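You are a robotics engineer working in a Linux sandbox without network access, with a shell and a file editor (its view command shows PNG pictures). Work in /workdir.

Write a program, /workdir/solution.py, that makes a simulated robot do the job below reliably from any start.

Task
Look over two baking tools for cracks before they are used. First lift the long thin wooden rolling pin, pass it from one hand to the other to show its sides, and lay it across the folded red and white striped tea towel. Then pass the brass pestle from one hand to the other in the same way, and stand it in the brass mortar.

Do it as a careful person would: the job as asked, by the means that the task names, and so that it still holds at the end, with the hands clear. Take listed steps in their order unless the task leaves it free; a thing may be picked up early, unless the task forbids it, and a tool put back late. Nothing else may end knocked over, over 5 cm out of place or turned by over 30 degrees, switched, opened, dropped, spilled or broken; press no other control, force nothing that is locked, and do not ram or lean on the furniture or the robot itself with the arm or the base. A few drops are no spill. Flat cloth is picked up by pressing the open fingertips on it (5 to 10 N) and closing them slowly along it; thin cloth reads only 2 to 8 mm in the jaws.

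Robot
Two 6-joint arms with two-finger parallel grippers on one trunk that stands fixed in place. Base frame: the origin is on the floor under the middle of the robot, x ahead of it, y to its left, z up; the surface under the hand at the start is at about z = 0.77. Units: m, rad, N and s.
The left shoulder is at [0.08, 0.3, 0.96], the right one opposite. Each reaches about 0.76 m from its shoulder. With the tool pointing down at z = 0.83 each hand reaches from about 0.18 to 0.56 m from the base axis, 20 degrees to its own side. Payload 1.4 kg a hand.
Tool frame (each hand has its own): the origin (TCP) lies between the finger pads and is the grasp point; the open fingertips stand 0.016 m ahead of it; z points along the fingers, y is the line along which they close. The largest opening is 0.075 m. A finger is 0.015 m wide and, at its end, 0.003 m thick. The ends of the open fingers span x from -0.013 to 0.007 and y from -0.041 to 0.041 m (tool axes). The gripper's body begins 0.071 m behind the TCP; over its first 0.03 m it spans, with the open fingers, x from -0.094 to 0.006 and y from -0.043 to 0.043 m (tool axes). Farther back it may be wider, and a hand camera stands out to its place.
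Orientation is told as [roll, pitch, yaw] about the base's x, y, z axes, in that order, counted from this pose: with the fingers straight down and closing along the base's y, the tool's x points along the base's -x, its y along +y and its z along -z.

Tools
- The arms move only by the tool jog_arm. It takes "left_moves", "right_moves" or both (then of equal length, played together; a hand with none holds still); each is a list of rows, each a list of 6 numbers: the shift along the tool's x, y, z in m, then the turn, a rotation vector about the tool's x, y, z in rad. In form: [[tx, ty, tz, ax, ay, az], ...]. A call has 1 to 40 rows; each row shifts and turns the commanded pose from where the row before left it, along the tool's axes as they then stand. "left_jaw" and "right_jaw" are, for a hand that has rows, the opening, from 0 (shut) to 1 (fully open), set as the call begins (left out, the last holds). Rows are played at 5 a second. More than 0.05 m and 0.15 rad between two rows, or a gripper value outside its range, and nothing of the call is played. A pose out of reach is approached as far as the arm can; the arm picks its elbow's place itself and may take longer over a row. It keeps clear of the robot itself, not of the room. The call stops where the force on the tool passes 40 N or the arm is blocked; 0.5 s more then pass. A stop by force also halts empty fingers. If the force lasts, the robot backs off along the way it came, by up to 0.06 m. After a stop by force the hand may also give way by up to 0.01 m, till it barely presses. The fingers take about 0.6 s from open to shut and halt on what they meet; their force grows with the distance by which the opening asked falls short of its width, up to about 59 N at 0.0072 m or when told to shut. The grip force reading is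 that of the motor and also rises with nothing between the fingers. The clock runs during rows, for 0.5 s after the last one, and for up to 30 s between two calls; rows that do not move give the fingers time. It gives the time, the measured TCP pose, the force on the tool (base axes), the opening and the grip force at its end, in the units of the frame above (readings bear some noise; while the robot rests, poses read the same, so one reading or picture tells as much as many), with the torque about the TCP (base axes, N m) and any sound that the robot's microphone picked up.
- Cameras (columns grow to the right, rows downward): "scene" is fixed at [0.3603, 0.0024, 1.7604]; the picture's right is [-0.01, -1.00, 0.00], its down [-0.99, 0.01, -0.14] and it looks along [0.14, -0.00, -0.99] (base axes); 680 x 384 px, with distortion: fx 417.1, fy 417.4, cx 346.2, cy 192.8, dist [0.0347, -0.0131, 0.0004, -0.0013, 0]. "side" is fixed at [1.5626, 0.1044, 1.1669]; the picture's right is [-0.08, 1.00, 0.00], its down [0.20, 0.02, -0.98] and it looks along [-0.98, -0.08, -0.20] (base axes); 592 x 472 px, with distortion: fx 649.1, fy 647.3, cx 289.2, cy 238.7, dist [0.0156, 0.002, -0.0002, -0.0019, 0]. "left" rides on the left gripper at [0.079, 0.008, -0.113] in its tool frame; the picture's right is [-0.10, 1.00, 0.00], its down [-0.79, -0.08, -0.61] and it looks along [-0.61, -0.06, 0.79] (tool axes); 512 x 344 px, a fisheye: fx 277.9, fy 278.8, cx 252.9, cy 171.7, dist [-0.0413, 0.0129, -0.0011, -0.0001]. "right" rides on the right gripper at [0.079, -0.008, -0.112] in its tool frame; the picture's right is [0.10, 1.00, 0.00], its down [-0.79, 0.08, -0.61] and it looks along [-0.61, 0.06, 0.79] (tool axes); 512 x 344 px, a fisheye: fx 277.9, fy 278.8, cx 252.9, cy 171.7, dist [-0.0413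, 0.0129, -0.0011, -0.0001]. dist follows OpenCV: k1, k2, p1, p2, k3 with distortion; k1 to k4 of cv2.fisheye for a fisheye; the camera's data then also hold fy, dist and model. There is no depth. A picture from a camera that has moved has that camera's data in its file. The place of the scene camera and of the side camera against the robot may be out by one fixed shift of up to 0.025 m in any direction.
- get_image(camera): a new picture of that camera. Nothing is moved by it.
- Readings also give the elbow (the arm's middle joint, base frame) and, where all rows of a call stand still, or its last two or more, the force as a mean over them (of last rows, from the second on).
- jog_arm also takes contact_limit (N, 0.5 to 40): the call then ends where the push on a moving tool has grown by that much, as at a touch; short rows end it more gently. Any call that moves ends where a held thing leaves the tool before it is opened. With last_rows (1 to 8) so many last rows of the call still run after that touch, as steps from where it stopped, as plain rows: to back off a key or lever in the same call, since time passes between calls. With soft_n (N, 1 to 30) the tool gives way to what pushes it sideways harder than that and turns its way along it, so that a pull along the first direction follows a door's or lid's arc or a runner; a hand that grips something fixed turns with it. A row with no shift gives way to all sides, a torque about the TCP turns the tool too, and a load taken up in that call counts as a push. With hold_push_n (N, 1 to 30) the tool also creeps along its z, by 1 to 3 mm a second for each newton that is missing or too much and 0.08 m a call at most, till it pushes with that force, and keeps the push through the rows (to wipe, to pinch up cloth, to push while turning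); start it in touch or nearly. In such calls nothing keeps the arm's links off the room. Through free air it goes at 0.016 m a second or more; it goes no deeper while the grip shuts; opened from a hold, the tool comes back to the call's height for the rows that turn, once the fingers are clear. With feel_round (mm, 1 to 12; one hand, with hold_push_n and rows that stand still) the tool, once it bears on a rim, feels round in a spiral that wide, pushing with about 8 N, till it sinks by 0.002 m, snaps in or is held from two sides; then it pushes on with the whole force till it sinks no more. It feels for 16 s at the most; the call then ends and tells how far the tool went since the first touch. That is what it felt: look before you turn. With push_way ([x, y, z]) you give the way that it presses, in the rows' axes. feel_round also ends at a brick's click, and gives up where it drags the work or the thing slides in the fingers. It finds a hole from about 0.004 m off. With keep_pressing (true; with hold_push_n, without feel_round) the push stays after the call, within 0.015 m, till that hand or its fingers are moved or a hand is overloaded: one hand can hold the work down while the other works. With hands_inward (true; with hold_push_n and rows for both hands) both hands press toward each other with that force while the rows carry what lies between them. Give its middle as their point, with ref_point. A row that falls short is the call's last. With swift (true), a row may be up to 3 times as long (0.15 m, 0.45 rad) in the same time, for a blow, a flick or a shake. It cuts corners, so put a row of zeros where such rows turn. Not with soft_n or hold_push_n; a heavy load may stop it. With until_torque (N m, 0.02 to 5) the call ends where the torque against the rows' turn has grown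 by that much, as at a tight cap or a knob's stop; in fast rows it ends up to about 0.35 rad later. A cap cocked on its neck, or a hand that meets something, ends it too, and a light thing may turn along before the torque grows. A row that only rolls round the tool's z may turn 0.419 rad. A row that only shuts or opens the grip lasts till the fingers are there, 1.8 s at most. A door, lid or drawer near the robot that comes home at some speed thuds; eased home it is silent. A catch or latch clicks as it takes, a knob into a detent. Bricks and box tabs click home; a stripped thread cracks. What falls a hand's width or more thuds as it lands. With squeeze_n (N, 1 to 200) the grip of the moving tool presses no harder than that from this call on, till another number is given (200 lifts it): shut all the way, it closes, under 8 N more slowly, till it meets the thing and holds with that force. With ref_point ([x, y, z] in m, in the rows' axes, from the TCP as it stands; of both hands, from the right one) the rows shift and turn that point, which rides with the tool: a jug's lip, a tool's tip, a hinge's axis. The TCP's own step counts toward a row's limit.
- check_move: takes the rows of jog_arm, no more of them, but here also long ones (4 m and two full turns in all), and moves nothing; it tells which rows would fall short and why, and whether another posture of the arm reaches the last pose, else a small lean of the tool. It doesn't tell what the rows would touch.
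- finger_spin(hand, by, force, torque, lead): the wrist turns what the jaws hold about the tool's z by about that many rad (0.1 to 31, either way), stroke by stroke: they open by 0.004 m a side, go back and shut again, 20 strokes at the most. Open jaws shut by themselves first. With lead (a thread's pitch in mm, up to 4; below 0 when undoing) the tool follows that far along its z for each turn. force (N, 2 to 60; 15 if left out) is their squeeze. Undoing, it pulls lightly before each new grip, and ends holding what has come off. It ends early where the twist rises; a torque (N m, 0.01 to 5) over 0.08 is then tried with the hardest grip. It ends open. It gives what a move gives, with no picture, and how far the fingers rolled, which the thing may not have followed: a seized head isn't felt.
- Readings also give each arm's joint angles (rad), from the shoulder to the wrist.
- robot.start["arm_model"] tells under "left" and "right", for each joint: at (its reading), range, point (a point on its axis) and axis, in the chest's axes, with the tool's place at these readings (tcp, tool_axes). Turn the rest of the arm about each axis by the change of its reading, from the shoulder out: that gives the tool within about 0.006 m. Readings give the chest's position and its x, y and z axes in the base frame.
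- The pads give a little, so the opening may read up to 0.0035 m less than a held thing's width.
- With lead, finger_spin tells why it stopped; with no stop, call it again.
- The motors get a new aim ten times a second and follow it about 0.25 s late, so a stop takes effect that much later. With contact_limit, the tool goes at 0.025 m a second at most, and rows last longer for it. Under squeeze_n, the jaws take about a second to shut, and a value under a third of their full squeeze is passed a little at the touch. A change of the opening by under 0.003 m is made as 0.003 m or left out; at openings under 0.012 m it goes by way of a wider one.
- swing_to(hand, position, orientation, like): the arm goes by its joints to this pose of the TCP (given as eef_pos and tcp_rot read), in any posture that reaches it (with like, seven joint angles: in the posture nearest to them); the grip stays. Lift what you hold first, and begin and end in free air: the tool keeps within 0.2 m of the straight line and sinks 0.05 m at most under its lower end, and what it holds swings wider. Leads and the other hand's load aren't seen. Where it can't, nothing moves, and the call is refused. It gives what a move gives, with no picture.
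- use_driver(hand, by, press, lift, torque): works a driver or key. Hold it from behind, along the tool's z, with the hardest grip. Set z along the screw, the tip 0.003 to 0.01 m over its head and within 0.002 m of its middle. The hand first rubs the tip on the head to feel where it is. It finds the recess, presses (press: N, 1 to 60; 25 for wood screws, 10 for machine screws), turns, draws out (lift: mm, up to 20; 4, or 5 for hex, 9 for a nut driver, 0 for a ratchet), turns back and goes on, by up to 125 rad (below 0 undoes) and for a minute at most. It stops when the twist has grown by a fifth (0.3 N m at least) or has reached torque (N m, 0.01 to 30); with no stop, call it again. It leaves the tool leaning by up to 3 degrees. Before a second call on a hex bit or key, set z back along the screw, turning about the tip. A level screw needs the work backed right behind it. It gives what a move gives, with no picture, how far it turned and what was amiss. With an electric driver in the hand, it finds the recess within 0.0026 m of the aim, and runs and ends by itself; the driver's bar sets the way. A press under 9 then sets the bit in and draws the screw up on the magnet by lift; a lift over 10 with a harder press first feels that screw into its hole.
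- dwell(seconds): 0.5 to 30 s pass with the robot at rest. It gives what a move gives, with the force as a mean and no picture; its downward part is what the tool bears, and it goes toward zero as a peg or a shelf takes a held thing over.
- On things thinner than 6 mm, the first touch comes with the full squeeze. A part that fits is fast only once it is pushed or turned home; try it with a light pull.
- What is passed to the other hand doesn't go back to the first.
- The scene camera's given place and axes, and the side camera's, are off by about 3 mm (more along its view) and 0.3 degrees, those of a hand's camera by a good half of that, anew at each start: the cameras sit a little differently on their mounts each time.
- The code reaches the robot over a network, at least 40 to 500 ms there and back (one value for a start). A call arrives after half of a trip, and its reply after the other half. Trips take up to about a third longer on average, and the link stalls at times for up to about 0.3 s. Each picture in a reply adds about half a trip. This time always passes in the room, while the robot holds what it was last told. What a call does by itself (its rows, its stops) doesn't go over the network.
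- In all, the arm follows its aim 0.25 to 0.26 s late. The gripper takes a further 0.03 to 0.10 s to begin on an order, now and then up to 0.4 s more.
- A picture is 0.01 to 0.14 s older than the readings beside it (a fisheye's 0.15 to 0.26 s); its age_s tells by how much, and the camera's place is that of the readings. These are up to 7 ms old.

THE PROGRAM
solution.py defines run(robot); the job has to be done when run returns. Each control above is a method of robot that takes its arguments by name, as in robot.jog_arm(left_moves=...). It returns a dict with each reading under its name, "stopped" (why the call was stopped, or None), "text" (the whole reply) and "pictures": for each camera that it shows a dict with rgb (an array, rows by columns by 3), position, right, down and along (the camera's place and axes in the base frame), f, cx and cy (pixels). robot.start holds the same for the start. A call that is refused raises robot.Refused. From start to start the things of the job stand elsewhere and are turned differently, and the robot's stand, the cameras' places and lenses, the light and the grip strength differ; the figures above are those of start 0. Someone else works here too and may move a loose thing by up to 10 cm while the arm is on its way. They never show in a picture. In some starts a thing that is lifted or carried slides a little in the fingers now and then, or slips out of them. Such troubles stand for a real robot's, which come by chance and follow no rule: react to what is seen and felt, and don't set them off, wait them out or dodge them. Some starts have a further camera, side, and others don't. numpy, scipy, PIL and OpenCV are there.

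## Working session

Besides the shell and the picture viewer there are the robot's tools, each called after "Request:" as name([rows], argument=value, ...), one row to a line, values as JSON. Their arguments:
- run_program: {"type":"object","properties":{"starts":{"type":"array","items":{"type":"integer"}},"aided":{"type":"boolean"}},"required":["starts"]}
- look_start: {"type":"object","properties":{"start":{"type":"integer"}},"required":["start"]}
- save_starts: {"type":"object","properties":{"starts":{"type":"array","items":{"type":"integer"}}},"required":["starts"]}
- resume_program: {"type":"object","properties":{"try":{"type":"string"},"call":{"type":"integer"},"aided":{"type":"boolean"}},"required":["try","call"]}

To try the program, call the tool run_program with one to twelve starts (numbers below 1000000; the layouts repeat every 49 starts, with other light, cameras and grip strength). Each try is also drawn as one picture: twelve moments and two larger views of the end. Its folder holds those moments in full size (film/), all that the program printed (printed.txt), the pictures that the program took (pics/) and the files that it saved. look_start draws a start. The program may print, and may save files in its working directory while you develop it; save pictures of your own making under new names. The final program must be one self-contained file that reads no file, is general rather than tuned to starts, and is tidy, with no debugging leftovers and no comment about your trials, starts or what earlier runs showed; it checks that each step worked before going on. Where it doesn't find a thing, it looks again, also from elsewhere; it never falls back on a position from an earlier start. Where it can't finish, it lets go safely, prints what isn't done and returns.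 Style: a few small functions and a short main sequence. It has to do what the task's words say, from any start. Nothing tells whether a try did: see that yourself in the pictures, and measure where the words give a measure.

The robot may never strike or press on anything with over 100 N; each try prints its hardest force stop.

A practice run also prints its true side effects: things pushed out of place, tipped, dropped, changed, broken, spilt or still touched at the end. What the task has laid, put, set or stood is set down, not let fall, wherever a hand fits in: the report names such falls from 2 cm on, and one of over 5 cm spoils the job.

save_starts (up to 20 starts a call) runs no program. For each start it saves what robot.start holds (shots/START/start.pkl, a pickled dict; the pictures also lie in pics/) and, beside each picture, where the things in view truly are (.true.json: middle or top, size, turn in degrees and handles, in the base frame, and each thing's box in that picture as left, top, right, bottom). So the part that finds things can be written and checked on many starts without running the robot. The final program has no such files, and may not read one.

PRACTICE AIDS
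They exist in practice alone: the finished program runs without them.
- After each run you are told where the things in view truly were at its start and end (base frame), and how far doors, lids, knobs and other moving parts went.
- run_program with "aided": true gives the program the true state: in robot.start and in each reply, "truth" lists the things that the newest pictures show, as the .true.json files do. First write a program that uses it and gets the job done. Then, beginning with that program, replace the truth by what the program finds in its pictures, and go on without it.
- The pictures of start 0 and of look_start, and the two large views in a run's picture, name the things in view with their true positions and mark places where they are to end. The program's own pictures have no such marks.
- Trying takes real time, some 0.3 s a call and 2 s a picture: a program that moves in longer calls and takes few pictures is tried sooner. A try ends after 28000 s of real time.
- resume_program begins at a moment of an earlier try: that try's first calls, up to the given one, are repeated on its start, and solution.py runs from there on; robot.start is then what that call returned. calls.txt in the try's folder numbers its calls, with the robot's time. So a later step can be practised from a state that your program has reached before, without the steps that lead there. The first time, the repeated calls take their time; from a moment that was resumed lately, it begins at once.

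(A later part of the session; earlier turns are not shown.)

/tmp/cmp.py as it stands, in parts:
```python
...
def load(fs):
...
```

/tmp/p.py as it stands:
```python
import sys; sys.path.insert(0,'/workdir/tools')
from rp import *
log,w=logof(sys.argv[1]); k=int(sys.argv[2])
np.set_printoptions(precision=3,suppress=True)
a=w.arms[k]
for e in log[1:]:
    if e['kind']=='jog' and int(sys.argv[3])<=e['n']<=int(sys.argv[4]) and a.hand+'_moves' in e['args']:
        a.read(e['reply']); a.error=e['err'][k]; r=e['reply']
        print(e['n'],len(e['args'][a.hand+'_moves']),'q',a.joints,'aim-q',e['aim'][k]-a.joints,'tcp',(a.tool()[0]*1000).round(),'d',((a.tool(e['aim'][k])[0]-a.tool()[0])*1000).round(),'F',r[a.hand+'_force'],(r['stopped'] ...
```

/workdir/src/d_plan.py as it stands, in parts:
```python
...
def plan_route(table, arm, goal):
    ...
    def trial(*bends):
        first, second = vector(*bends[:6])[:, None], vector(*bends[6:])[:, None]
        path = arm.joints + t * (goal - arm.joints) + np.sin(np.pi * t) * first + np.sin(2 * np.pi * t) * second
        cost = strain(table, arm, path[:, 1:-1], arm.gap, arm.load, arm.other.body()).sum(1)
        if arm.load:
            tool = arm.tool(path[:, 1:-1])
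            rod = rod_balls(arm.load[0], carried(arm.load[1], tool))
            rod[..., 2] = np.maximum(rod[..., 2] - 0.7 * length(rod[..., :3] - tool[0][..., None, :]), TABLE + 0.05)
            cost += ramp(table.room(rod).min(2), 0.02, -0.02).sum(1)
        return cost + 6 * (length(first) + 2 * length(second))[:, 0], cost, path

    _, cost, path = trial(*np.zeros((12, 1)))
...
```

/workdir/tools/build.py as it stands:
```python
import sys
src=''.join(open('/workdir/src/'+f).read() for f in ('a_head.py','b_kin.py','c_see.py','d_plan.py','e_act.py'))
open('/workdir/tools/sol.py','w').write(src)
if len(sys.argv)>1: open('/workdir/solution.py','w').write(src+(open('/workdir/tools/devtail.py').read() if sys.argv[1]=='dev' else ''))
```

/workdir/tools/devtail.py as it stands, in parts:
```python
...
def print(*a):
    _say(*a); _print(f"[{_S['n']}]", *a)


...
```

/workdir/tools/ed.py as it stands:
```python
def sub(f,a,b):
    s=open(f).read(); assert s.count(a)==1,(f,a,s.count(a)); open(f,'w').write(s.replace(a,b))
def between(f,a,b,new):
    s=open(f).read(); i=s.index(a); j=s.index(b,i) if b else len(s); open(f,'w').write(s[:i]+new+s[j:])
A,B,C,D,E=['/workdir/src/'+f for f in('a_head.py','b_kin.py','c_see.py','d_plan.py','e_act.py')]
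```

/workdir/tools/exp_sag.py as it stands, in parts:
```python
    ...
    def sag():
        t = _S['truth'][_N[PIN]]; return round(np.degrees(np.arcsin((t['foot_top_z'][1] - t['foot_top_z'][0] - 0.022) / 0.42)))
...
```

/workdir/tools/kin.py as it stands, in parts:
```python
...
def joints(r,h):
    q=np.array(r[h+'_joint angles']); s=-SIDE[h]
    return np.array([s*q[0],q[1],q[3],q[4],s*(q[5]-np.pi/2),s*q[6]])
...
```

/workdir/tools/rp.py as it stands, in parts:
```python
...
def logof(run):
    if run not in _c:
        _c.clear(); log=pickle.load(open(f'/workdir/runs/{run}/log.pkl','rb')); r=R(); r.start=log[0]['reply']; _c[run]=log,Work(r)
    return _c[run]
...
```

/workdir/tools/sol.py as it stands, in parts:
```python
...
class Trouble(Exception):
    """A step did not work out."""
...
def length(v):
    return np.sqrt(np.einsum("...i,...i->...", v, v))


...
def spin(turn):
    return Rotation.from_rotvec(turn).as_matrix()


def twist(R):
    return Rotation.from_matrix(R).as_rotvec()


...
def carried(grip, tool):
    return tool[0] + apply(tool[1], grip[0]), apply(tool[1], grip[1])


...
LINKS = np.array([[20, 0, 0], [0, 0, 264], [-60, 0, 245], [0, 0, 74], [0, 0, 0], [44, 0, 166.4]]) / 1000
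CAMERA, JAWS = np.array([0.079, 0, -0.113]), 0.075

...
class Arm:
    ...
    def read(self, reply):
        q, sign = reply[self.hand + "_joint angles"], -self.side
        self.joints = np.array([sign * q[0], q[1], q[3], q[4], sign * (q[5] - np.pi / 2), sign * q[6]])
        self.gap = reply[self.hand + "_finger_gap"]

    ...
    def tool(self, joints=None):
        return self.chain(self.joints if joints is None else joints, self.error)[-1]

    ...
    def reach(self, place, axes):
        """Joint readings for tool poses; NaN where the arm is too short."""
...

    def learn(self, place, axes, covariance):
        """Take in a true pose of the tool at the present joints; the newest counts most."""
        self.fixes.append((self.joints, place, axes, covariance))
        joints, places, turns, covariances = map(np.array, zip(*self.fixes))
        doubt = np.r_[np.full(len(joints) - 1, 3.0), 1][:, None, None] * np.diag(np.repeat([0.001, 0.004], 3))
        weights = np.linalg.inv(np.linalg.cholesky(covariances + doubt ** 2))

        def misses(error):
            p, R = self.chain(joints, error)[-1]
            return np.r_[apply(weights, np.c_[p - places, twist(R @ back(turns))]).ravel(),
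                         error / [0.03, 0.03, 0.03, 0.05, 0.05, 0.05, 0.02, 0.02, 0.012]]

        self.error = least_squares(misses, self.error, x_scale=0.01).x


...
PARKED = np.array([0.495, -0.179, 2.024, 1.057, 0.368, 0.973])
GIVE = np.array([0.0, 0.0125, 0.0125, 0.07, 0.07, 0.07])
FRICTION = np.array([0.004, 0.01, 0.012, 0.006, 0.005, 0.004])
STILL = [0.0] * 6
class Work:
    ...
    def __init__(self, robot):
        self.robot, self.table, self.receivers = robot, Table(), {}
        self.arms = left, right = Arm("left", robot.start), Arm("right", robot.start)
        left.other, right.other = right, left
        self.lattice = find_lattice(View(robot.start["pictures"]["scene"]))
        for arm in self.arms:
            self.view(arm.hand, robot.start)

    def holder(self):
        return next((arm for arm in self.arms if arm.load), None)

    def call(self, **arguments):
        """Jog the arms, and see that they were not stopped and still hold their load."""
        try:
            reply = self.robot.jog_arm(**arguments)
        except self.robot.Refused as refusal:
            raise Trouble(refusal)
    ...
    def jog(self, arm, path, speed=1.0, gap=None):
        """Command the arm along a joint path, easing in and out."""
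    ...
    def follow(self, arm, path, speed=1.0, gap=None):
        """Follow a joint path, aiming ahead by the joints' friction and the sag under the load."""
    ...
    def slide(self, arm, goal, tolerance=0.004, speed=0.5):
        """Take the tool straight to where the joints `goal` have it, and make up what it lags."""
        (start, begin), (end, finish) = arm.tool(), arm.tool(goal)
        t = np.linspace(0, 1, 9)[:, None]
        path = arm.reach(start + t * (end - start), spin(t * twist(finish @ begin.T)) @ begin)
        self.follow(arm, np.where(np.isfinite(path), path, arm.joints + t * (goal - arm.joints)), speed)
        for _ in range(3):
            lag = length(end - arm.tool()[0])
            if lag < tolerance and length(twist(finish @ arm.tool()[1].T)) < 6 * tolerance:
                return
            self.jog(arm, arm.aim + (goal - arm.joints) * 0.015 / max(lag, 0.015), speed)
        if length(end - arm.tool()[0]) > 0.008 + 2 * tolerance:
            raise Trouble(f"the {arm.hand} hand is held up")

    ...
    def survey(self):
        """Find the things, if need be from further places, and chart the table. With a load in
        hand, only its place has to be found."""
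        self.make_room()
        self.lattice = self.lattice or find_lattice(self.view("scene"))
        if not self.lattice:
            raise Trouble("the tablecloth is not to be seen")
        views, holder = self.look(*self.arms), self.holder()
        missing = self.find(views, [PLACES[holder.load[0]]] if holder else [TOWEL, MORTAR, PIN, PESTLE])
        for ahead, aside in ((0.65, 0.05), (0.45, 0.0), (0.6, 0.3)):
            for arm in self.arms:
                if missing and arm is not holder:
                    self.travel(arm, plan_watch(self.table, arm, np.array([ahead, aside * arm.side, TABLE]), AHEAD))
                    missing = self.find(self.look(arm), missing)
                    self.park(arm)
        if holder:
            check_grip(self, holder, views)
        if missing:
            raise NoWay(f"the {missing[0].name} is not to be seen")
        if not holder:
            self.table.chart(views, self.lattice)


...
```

```bash
cd /workdir; export OMP_NUM_THREADS=1; grep -c "blocked" runs/01[0-8]*/dev.txt | grep -v ":0"; cat > /tmp/p2.py <<'E'
import sys,glob,os; sys.path.insert(0,'/workdir/tools')
from rp import *
for run in sorted(glob.glob('runs/01[3-6]*')):
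    run=os.path.basename(run)
    if run=='013_start152': continue
    log,w=logof(run); out=[]
    for e in log[1:]:
        if e['kind']!='jog': continue
        for k,a in enumerate(w.arms):
            if a.hand+'_moves' in e['args']:
                a.read(e['reply']); a.error=e['err'][k]
                d=(a.tool(e['aim'][k])[0]-a.tool()[0])*1000
                if length(d)>24: out.append(f"{e['n']}:{length(d):.0f}({len(e['args'][a.hand+'_moves'])},e{a.joints[2]:.2f}){'!' if e['reply']['stopped'] else ''}")
    print(run,' '.join(out))
E
python /tmp/p2.py; python - <<'E'
import sys; sys.path.insert(0,'/workdir/tools')
from rp import *
log,w=logof('016_start1006'); np.set_printoptions(precision=4,suppress=True)
for e in log[1:]:
    if e.get('n') in (89,112): print(np.array(e['args']['right_moves'])); print(e['reply']['text'][:300], e['reply']['stopped'])
E
```

```text
runs/012_start6/dev.txt:2
runs/016_start1006/dev.txt:3
013_start101 65:37(16,e0.92) 69:38(18,e1.27) 80:31(32,e1.32) 85:29(13,e1.01) 90:26(7,e0.94) 91:26(5,e0.93) 92:27(10,e1.01) 93:26(5,e1.01)
013_start203 66:29(16,e1.87) 79:32(28,e0.72) 84:38(7,e0.70) 85:30(5,e0.71) 86:36(11,e0.69) 87:34(5,e0.69) 88:32(5,e0.69)
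013_start254 29:25(40,e1.12) 55:33(17,e1.07) 59:36(17,e1.29) 69:27(5,e1.29) 72:39(29,e1.05) 77:31(8,e1.13) 78:33(5,e1.13) 79:40(10,e1.12) 80:37(5,e1.12) 81:35(5,e1.12)
013_start305 112:38(19,e1.01) 116:38(26,e0.70)! 132:35(15,e0.81) 147:24(28,e0.94) 152:32(9,e0.85) 153:30(5,e0.83) 154:32(10,e0.91) 155:24(5,e0.92) 156:26(5,e0.92)
013_start356 15:25(5,e1.32) 16:27(5,e1.31) 60:25(5,e1.15) 61:25(5,e1.15) 83:31(7,e2.16)
013_start37 
013_start6 59:35(18,e1.05) 63:35(14,e1.06) 71:29(5,e1.06) 74:29(28,e0.58) 79:37(8,e0.64) 80:36(5,e0.65) 81:32(10,e0.54) 82:32(5,e0.56) 83:31(5,e0.59) 89:26(16,e1.29)
014_start152 56:39(15,e0.67) 60:25(9,e0.64) 78:26(10,e1.14) 79:25(5,e1.14)
014_start305 55:33(15,e0.92) 59:26(7,e0.86) 71:30(27,e1.08) 76:40(6,e1.08) 77:43(10,e1.11) 78:37(5,e1.11) 79:32(5,e1.11) 80:28(5,e1.11)
014_start37 61:39(17,e0.92) 65:27(19,e0.98) 81:26(7,e1.39)
014_start492 58:26(15,e0.87) 73:28(27,e1.33) 78:34(7,e1.28) 79:29(5,e1.28) 80:40(11,e1.31) 81:37(5,e1.31)
014_start547 16:68(13,e1.34)! 114:26(14,e0.98) 129:26(27,e1.54) 134:35(7,e1.50) 135:32(5,e1.50) 136:28(11,e1.57) 137:26(5,e1.57)
014_start598 55:40(15,e0.70) 59:32(8,e0.79) 71:28(30,e1.67) 76:44(11,e1.57) 77:27(11,e1.64) 78:29(5,e1.64)
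014_start649 55:31(15,e0.83) 70:29(30,e1.71) 75:46(7,e1.70) 76:33(11,e1.74) 77:32(5,e1.74)
014_start700 
014_start751 53:36(15,e0.77) 68:29(26,e1.40) 73:35(6,e1.38) 74:32(5,e1.38) 75:33(10,e1.40) 76:31(5,e1.40)
014_start802 17:36(13,e0.68)! 31:37(14,e0.74)! 87:39(15,e0.71) 91:28(21,e0.84) 104:28(30,e1.42) 109:41(8,e1.38) 110:34(11,e1.41) 111:30(5,e1.41) 112:30(5,e1.42)
014_start853 14:26(14,e1.08)! 109:37(16,e0.83) 125:30(28,e1.37) 130:39(11,e1.24) 131:33(5,e1.24) 132:27(11,e1.31) 133:27(5,e1.31)
014_start904 54:37(15,e0.71) 58:26(18,e0.81) 69:32(31,e1.14) 74:33(11,e1.00)
015_start15 59:34(18,e1.06) 63:24(12,e1.03) 74:36(26,e0.71) 79:35(7,e0.73) 80:29(5,e0.73) 81:37(11,e0.72) 82:35(5,e0.73) 83:32(5,e0.74)
015_start547 57:27(13,e1.00) 78:24(7,e1.25)
015_start853 57:39(15,e0.84) 73:25(31,e1.30) 91:28(10,e1.37) 92:26(5,e1.37) 93:30(10,e1.39) 94:28(5,e1.39)
016_start1006 63:27(14,e1.46) 75:31(34,e0.59) 84:34(27,e0.69) 89:87(7,e0.76)! 91:31(13,e1.01) 109:34(15,e0.44)! 112:36(5,e1.12)! 114:30(16,e1.52) 128:27(5,e0.60) 129:33(5,e0.66)
016_start1057 76:33(15,e0.62) 77:29(13,e0.70) 88:31(29,e1.09) 93:34(7,e1.05) 94:40(5,e1.04) 95:37(10,e1.04) 96:35(5,e1.04)
016_start1108 69:37(16,e0.87) 70:37(12,e0.98) 95:28(8,e1.37) 96:24(5,e1.36) 97:25(10,e1.40)
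016_start1159 53:27(14,e1.05) 54:24(22,e0.92) 65:28(28,e0.88) 79:25(6,e1.13) 81:27(10,e1.17) 82:25(5,e1.16)
016_start1210 71:43(18,e1.00) 72:33(25,e1.04) 88:25(7,e1.43)
016_start1261 37:29(18,e1.03) 84:31(15,e1.07) 85:31(12,e1.33) 98:28(30,e2.04) 103:34(6,e2.03) 104:34(11,e2.06) 105:31(5,e2.06)
016_start1312 60:33(17,e0.98) 74:30(29,e1.48) 83:27(20,e1.06) 88:35(7,e1.03) 89:28(5,e1.02) 90:35(11,e1.04) 91:27(5,e1.04) 92:28(5,e1.06)
016_start955 77:38(15,e0.72) 89:28(33,e1.22) 94:37(10,e1.11) 95:30(5,e1.10) 96:28(11,e1.20) 97:29(5,e1.20)
[[-0.0054 -0.0006 -0.0001 -0.     -0.0079 -0.0009]
 [-0.0107 -0.0012 -0.0003  0.     -0.0158 -0.0019]
 [ 0.0028 -0.0006 -0.0012  0.0032  0.0049 -0.0008]
 [ 0.0058 -0.0004 -0.0013  0.0036  0.0093 -0.0004]
 [ 0.0041 -0.0003 -0.0009  0.0025  0.0065 -0.0003]
 [ 0.002  -0.0001 -0.0004  0.0013  0.0032 -0.0001]
 [ 0.      0.      0.      0.      0.      0.    ]]
time: 209.3
left_eef_pos: [0.5494, 0.2529, 1.0106]
left_tcp_rot: [-0.021, -0.595, -0.807]
left_force: [0.1, -0.8, 0.1]
left_ft_torque: [0.01, -0.02, -0.01]
left_finger_gap: 0.075
left_gripper_force: 0.0
left_joint angles: [0.009, 0.651, 0.0, 0.878, 1.187, 1.141, -0.71]
left_elbow: [0.24, 0.2991, 1.1 stopped in row 7 (right hand): the arm was blocked; the commanded pose is now the measured one
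[[ 0.0043 -0.     -0.0009  0.0001  0.0107 -0.0003]
 [ 0.0052 -0.     -0.0011  0.0001  0.0129 -0.0004]
 [ 0.0035 -0.     -0.0007  0.0001  0.0086 -0.0002]
 [ 0.0017 -0.     -0.0004  0.      0.0043 -0.0001]
 [ 0.      0.      0.      0.      0.      0.    ]]
time: 262.7
left_eef_pos: [0.2991, 0.4006, 0.9697]
left_tcp_rot: [-0.007, -0.433, -0.522]
left_force: [0.3, 0.0, -0.2]
left_ft_torque: [0.01, 0.02, -0.03]
left_finger_gap: 0.075
left_gripper_force: 0.1
left_joint angles: [-0.497, -0.175, 0.0, 2.021, 1.063, 1.203, -0.976]
left_elbow: [0.037, 0.288, 1 stopped in row 5 (right hand): the arm was blocked; the commanded pose is now the measured one
```

```bash
cd /workdir; export OMP_NUM_THREADS=1; grep -n -B6 -A3 "blocked" runs/012_start6/dev.txt | grep -v "register\|fit " | cut -c1-200; python /tmp/p.py 012_start6 1 60 110 | cut -c1-220;  grep -h "check_grip\|clasp" runs/01[3-6]*/dev.txt | grep -c pes; for r in runs/01[3-6]*; do echo -n "${r#runs/} : "; grep -h "check_grip\|clasp\|slipped" $r/dev.txt | grep " pes" | sed -E 's/^\[ *([0-9]+) [ 0-9.]+\] (clasp|check_grip) (l|r)[a-z]+ gap[0-9.]+ st(-?[0-9]+) ln(-?[0-9]+).*/\1\2\3:\4,\5/; s/clasp/C/; s/check_grip/g/; s/.*slipped.*/SLIP/' | tr '\n' ' '; echo; done | cut -c1-200
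```

```text
117-[ 83 176.6] check_grip right gap18.9 st45 ln8.2 w1 off[ -1.8  -1.1 -12.6] pes[762 -43 981]h-161 s89.1 err[ 7.8 -5.7 -2.1] tilt3
118-[ 83 176.6] find mor[789 -36 805] err[ 2.9 -3.  -2.5] tilt0
119-[ 83 176.6] check_place 1.5 mor[789 -36 805] err[ 2.9 -3.  -2.5] tilt0
120-[ 83 176.6] plan_goal right 20.0 st45 ln8.2 w1 off[ -1.8  -1.1 -12.6]
121-[ 84 181.5] slide right miss[-0.7 -0.1  7.8][ 0.   0.1 -0.2] F[-3.2  0.  -1.1]
122-[ 86 186.8] !!  None
123:[ 86 186.8] Trouble: stopped in row 5 (right hand): the arm was blocked; the commanded pose is now the measured one
124-[ 86 186.8] plan_route left to[305. 397. 964.] worst0.0
125-[ 88 196.5] !!  None
126:[ 88 196.5] Trouble: stopped in row 23 (right hand): the arm was blocked; the commanded pose is now the measured one
127-[ 88 196.5] plan_route left to[305. 397. 964.] worst0.0
128-[ 90 202.1] slide right miss[-2.2 -3.1 21.4][ 1.4 -3.9 -0.1] F[ 5.   2.1 -4.1]
161
013_start101 : 64Cl:-25,47 68gl:-22,50 73gl:-19,48 76Cr:32,-8 84gr:27,-8 89gr:35,-9 97gr:39,-20 
013_start152 : 
013_start203 : 61Cl:-17,27 65gl:-14,27 70gl:-12,27 75Cr:34,-4 83gr:39,-3 92gr:43,-6 
013_start254 : 54Cl:-22,45 58gl:-16,50 63gl:-14,47 68Cr:34,-8 76gr:37,-4 85gr:42,-6 
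013_start305 : 111Cl:29,55 115gl:-57,26 SLIP 131Cl:-17,30 135gl:-18,30 140gl:-17,31 143Cr:37,-4 151gr:38,-9 160gr:42,-10 
013_start356 : 61Cr:-14,29 65gr:-13,30 70gr:-13,29 74Cl:33,-7 82gl:37,-9 88gl:39,-12 
013_start37 : 
013_start6 : 58Cl:-24,45 62gl:-27,49 67gl:-25,47 70Cr:38,4 78gr:47,3 87gr:50,2 
014_start152 : 55Cl:-20,41 59gl:-20,43 64gl:-20,42 67Cr:36,-6 75gr:36,-6 
014_start305 : 54Cl:-18,41 58gl:-18,44 63gl:-18,43 67Cr:35,-5 75gr:36,-4 
014_start37 : 60Cl:-29,48 64gl:-29,50 69gl:-29,50 72Cr:37,-6 80gr:38,-6 
014_start492 : 57Cl:-20,31 61gl:-19,32 66gl:-18,32 69Cr:36,-6 77gr:39,-7 
014_start547 : 113Cl:-19,29 117gl:-20,32 122gl:-19,29 125Cr:35,-7 133gr:41,-8 
014_start598 : 54Cl:-19,43 58gl:-17,45 63gl:-19,44 67Cr:36,-7 75gr:39,-13 
014_start649 : 54Cl:-20,27 58gl:-20,29 63gl:-20,28 66Cr:36,-8 74gr:37,-10 
014_start700 : 63Cr:-17,29 67gr:-12,30 72gr:-12,30 77Cl:37,-8 85gl:36,-8 
014_start751 : 52Cl:-17,42 56gl:-16,44 61gl:-16,44 64Cr:34,-6 72gr:35,-6 
014_start802 : 86Cl:-22,44 90gl:-22,46 95gl:-21,45 100Cr:36,-5 108gr:37,-8 
014_start853 : 108Cl:-24,47 112gl:-24,50 117gl:-24,48 121Cr:36,-5 129gr:41,-11 
014_start904 : 53Cl:-21,42 57gl:-21,44 62gl:-19,43 65Cr:34,-5 73gr:43,-12 
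015_start15 : 58Cl:-23,46 62gl:-20,48 67gl:-18,47 70Cr:36,-4 78gr:37,-4 
015_start547 : 56Cl:-21,28 60gl:-19,31 65gl:-18,29 69Cr:37,-7 77gr:45,-7 
015_start853 : 56Cl:-25,47 60gl:-26,50 65gl:-25,48 69Cr:36,-5 77gr:39,-7 81gr:39,-7 90gr:41,-0 
016_start1006 : 62Cl:-17,27 68gl:-15,28 71Cr:36,-4 79gr:43,-4 83gr:44,-4 88gr:44,-4 94gr:44,-4 99gr:45,14 104gr:45,17 117gr:48,17 122gr:48,19 
016_start1057 : 75Cl:-19,43 81gl:-20,44 84Cr:36,-5 92gr:38,-4 
016_start1108 : 68Cl:-26,47 74gl:-26,49 77Cr:36,-6 85gr:33,-6 89gr:33,-6 94gr:37,-2 
016_start1159 : 52Cl:-19,28 58gl:-18,28 61Cr:36,-6 69gr:45,-1 73gr:45,-1 78gr:45,-1 
016_start1210 : 70Cl:-33,51 76gl:-25,53 79Cr:35,-7 87gr:38,-7 
016_start1261 : 83Cr:-16,28 89gr:-14,29 94Cl:33,-6 102gl:34,-6 
016_start1312 : 59Cl:-21,43 65gl:-17,44 70Cr:34,-6 78gr:35,-5 82gr:35,-5 87gr:36,-6 
016_start955 : 76Cl:-19,43 82gl:-19,43 85Cr:33,-9 93gr:40,-14 Traceback (most recent call last):
  File "/tmp/p.py", line 9, in <module>
    print(e['n'],len(e['args'][a.hand+'_moves']),'q',a.joints,'aim-q',e['aim'][k]-a.joints,'tcp',(a.tool()[0]*1000).round(),'d',((a.tool(e['aim'][k])[0]-a.tool()[0])*1000).round(),'F',r[a.hand+'_force'],(r['stopped'] or '')[:30], 'far' if 'as far' in r['text'] else '')
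                                                                      ~~~~~~~~~~~^~~~~~~~~
ValueError: setting an array element with a sequence. The requested array has an inhomogeneous shape after 2 dimensions. The detected shape was (2, 3) + inhomogeneous part.
```

```bash
cd /workdir; export OMP_NUM_THREADS=1; PYTHONPATH=tools python - <<'E'
from ed import *
sub(E,"""        for arm in self.arms:
            arm.read(reply)
            if reply["stopped"] or (arm.hand + "_moves" in arguments and "as far as the arm can" in reply["text"]):
                arm.aim = arm.joints
        for arm in self.arms:
            if arm.load and (arm.gap < 0.008 or f"({arm.hand} hand): the held thing left" in reply["text"]):
                shape, arm.load = arm.load[0], None
                raise Trouble(f"the {shape.name} slipped out of the {arm.hand} hand")
        if reply["stopped"]:
            raise Trouble(reply["stopped"])
""","""        trouble = reply["stopped"]
        for arm in self.arms:
            arm.read(reply)
            if arm.load and (arm.gap < 0.008 or f"({arm.hand} hand): the held thing left" in reply["text"]):
                trouble, arm.load = f"the {arm.load[0].name} slipped out of the {arm.hand} hand", None
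            if arm.hand + "_moves" in arguments and (reply["stopped"] or "as far as the arm can" in reply["text"]):
                arm.aim = arm.joints + 0.6 * arm.sag(arm.joints)
        if trouble:
            raise Trouble(trouble)
""")
sub(E,"""        if arm.load:
            shape, grip = arm.load
            middle, axis = carried(grip, arm.tool(path[:, None] + 1e-3 * np.r_[np.zeros((1, 6)), np.eye(6)]))
            height = (middle + shape.balance * axis)[..., 2]
            lead += GIVE * shape.weight * (height[:, 1:] - height[:, :1]) / 1e-3
        self.jog(arm, path + lead, speed * (0.75 if arm.load else 1), gap)
""","""        self.jog(arm, path + lead + arm.sag(path), speed * (0.75 if arm.load else 1), gap)
""")
sub(E,"""GIVE = np.array([0.0, 0.0125, 0.0125, 0.07, 0.07, 0.07])
""","")
sub(B,"""CAMERA, JAWS =""","""GIVE = np.array([0.0, 0.0125, 0.0125, 0.07, 0.07, 0.07])
CAMERA, JAWS =""")
sub(B,"""    def learn(self""","""    def sag(self, joints):
        \"\"\"How far the joints stay behind their aim under the load's weight.\"\"\"
        if not self.load:
            return 0.0
        shape, grip = self.load
        middle, axis = carried(grip, self.tool(joints[..., None, :] + 1e-3 * np.eye(7, 6, -1)))
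        height = (middle + shape.balance * axis)[..., 2]
        return GIVE * shape.weight * (height[..., 1:] - height[..., :1]) / 1e-3

    def learn(self""")
sub(E,"""        t = np.linspace(0, 1, 9)[:, None]
        path = arm.reach(start + t * (end - start), spin(t * twist(finish @ begin.T)) @ begin)
        self.follow(arm, np.where(np.isfinite(path), path, arm.joints + t * (goal - arm.joints)), speed)
""","""        if length(end - start) > 0.015 or length(twist(finish @ begin.T)) > 0.06:
            t = np.linspace(0, 1, 9)[:, None]
            path = arm.reach(start + t * (end - start), spin(t * twist(finish @ begin.T)) @ begin)
            self.follow(arm, np.where(np.isfinite(path), path, arm.joints + t * (goal - arm.joints)), speed)
""")
E
python tools/build.py dev; grep -h "stopped in" runs/*/printed.txt | cut -c1-200 | sed -E 's/^\[[0-9]+\] //; s/row [0-9]+/row N/' | sort | uniq -c; python - <<'E'
import sys,glob,os; sys.path.insert(0,'/workdir/tools')
from rp import *
for run in ('014_start802','014_start547','016_start1006'):
    log,w=logof(run)
    for e in log[1:]:
        if e['kind']=='jog' and e['reply']['stopped']: print(run,e['n'],e['reply']['stopped'],[np.round(e['reply'][h+'_eef_pos'],4).tolist() for h in ('left','right')])
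E
```

```text
      1 Trouble: stopped in row N (left hand): the force on the tool passed its limit at 40 N (the readings are from after the stop); the commanded pose is now the measured one
      5 Trouble: stopped in row N (right hand): the arm was blocked; the commanded pose is now the measured one
      5 Trouble: stopped in row N (right hand): the force on the tool passed its limit at 40 N (the readings are from after the stop); the commanded pose is now the measured one
      1 down t=17.4 l p=[0.45  0.138 0.822] e=[-13.5  -3.2  35. ] er=[-0.1  3.2  0.2] F=[-0.5, -0.2, 2.0] T=[0.06, -0.08, 0.09] gap=0.0448 g=0.1 stopped in row N (left hand): the arm was blocked (hand on some
      1 sq5 t=54.5 l p=[0.513 0.155 0.87 ] e=[ 7.  -2.6 10.7] er=[-0.7 -1.8 -0. ] F=[-0.24, 0.74, -4.06] T=[-0.01, 0.07, -0.06] gap=0.0171 g=0.1 stopped in row N (left hand): the held thing left the tool; the
      1 touch t=37.1 l p=[0.53  0.153 0.799] e=[ 3.5 -0.2 27.7] er=[-0.4 -1.1  0.2] F=[-2.1, 0.4, 0.1] T=[-0.03, -0.02, 0.02] gap=0.0599 g=0.0 stopped in row N (left hand): the force on the tool changed by as
014_start802 17 stopped in row 9 (left hand): the held thing left the tool; the commanded pose is now the measured one [[0.5272, -0.0146, 0.8794], [0.2982, -0.3998, 0.9685]]
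014_start802 31 stopped in row 8 (left hand): the held thing left the tool; the commanded pose is now the measured one [[0.5209, -0.007, 0.8702], [0.2995, -0.3998, 0.9697]]
014_start547 16 stopped in row 6 (left hand): the held thing left the tool; the commanded pose is now the measured one [[0.4128, 0.039, 0.8435], [0.2991, -0.4001, 0.9686]]
016_start1006 89 stopped in row 7 (right hand): the arm was blocked; the commanded pose is now the measured one [[0.5494, 0.2529, 1.0106], [0.684, 0.1053, 0.9842]]
016_start1006 109 stopped in row 15 (right hand): the arm was blocked; the commanded pose is now the measured one [[0.5527, 0.2523, 1.0212], [0.7014, 0.1194, 0.9548]]
016_start1006 112 stopped in row 5 (right hand): the arm was blocked; the commanded pose is now the measured one [[0.2991, 0.4006, 0.9697], [0.6675, 0.0987, 1.0032]]
```

```bash
cd /workdir; export OMP_NUM_THREADS=1; PYTHONPATH=tools python - <<'E'
from ed import *
sub(E,"""            if arm.hand + "_moves" in arguments and (reply["stopped"] or "as far as the arm can" in reply["text"]):
""","""            if reply["stopped"] or (arm.hand + "_moves" in arguments and "as far as the arm can" in reply["text"]):
""")
E
python tools/build.py dev; python -c "
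for s in (1,15,20,13,36,4,14,6,21,24,48,25): print(s+49*30, end=', ')"
```

```text
1471, 1485, 1490, 1483, 1506, 1474, 1484, 1476, 1491, 1494, 1518, 1495, 
```

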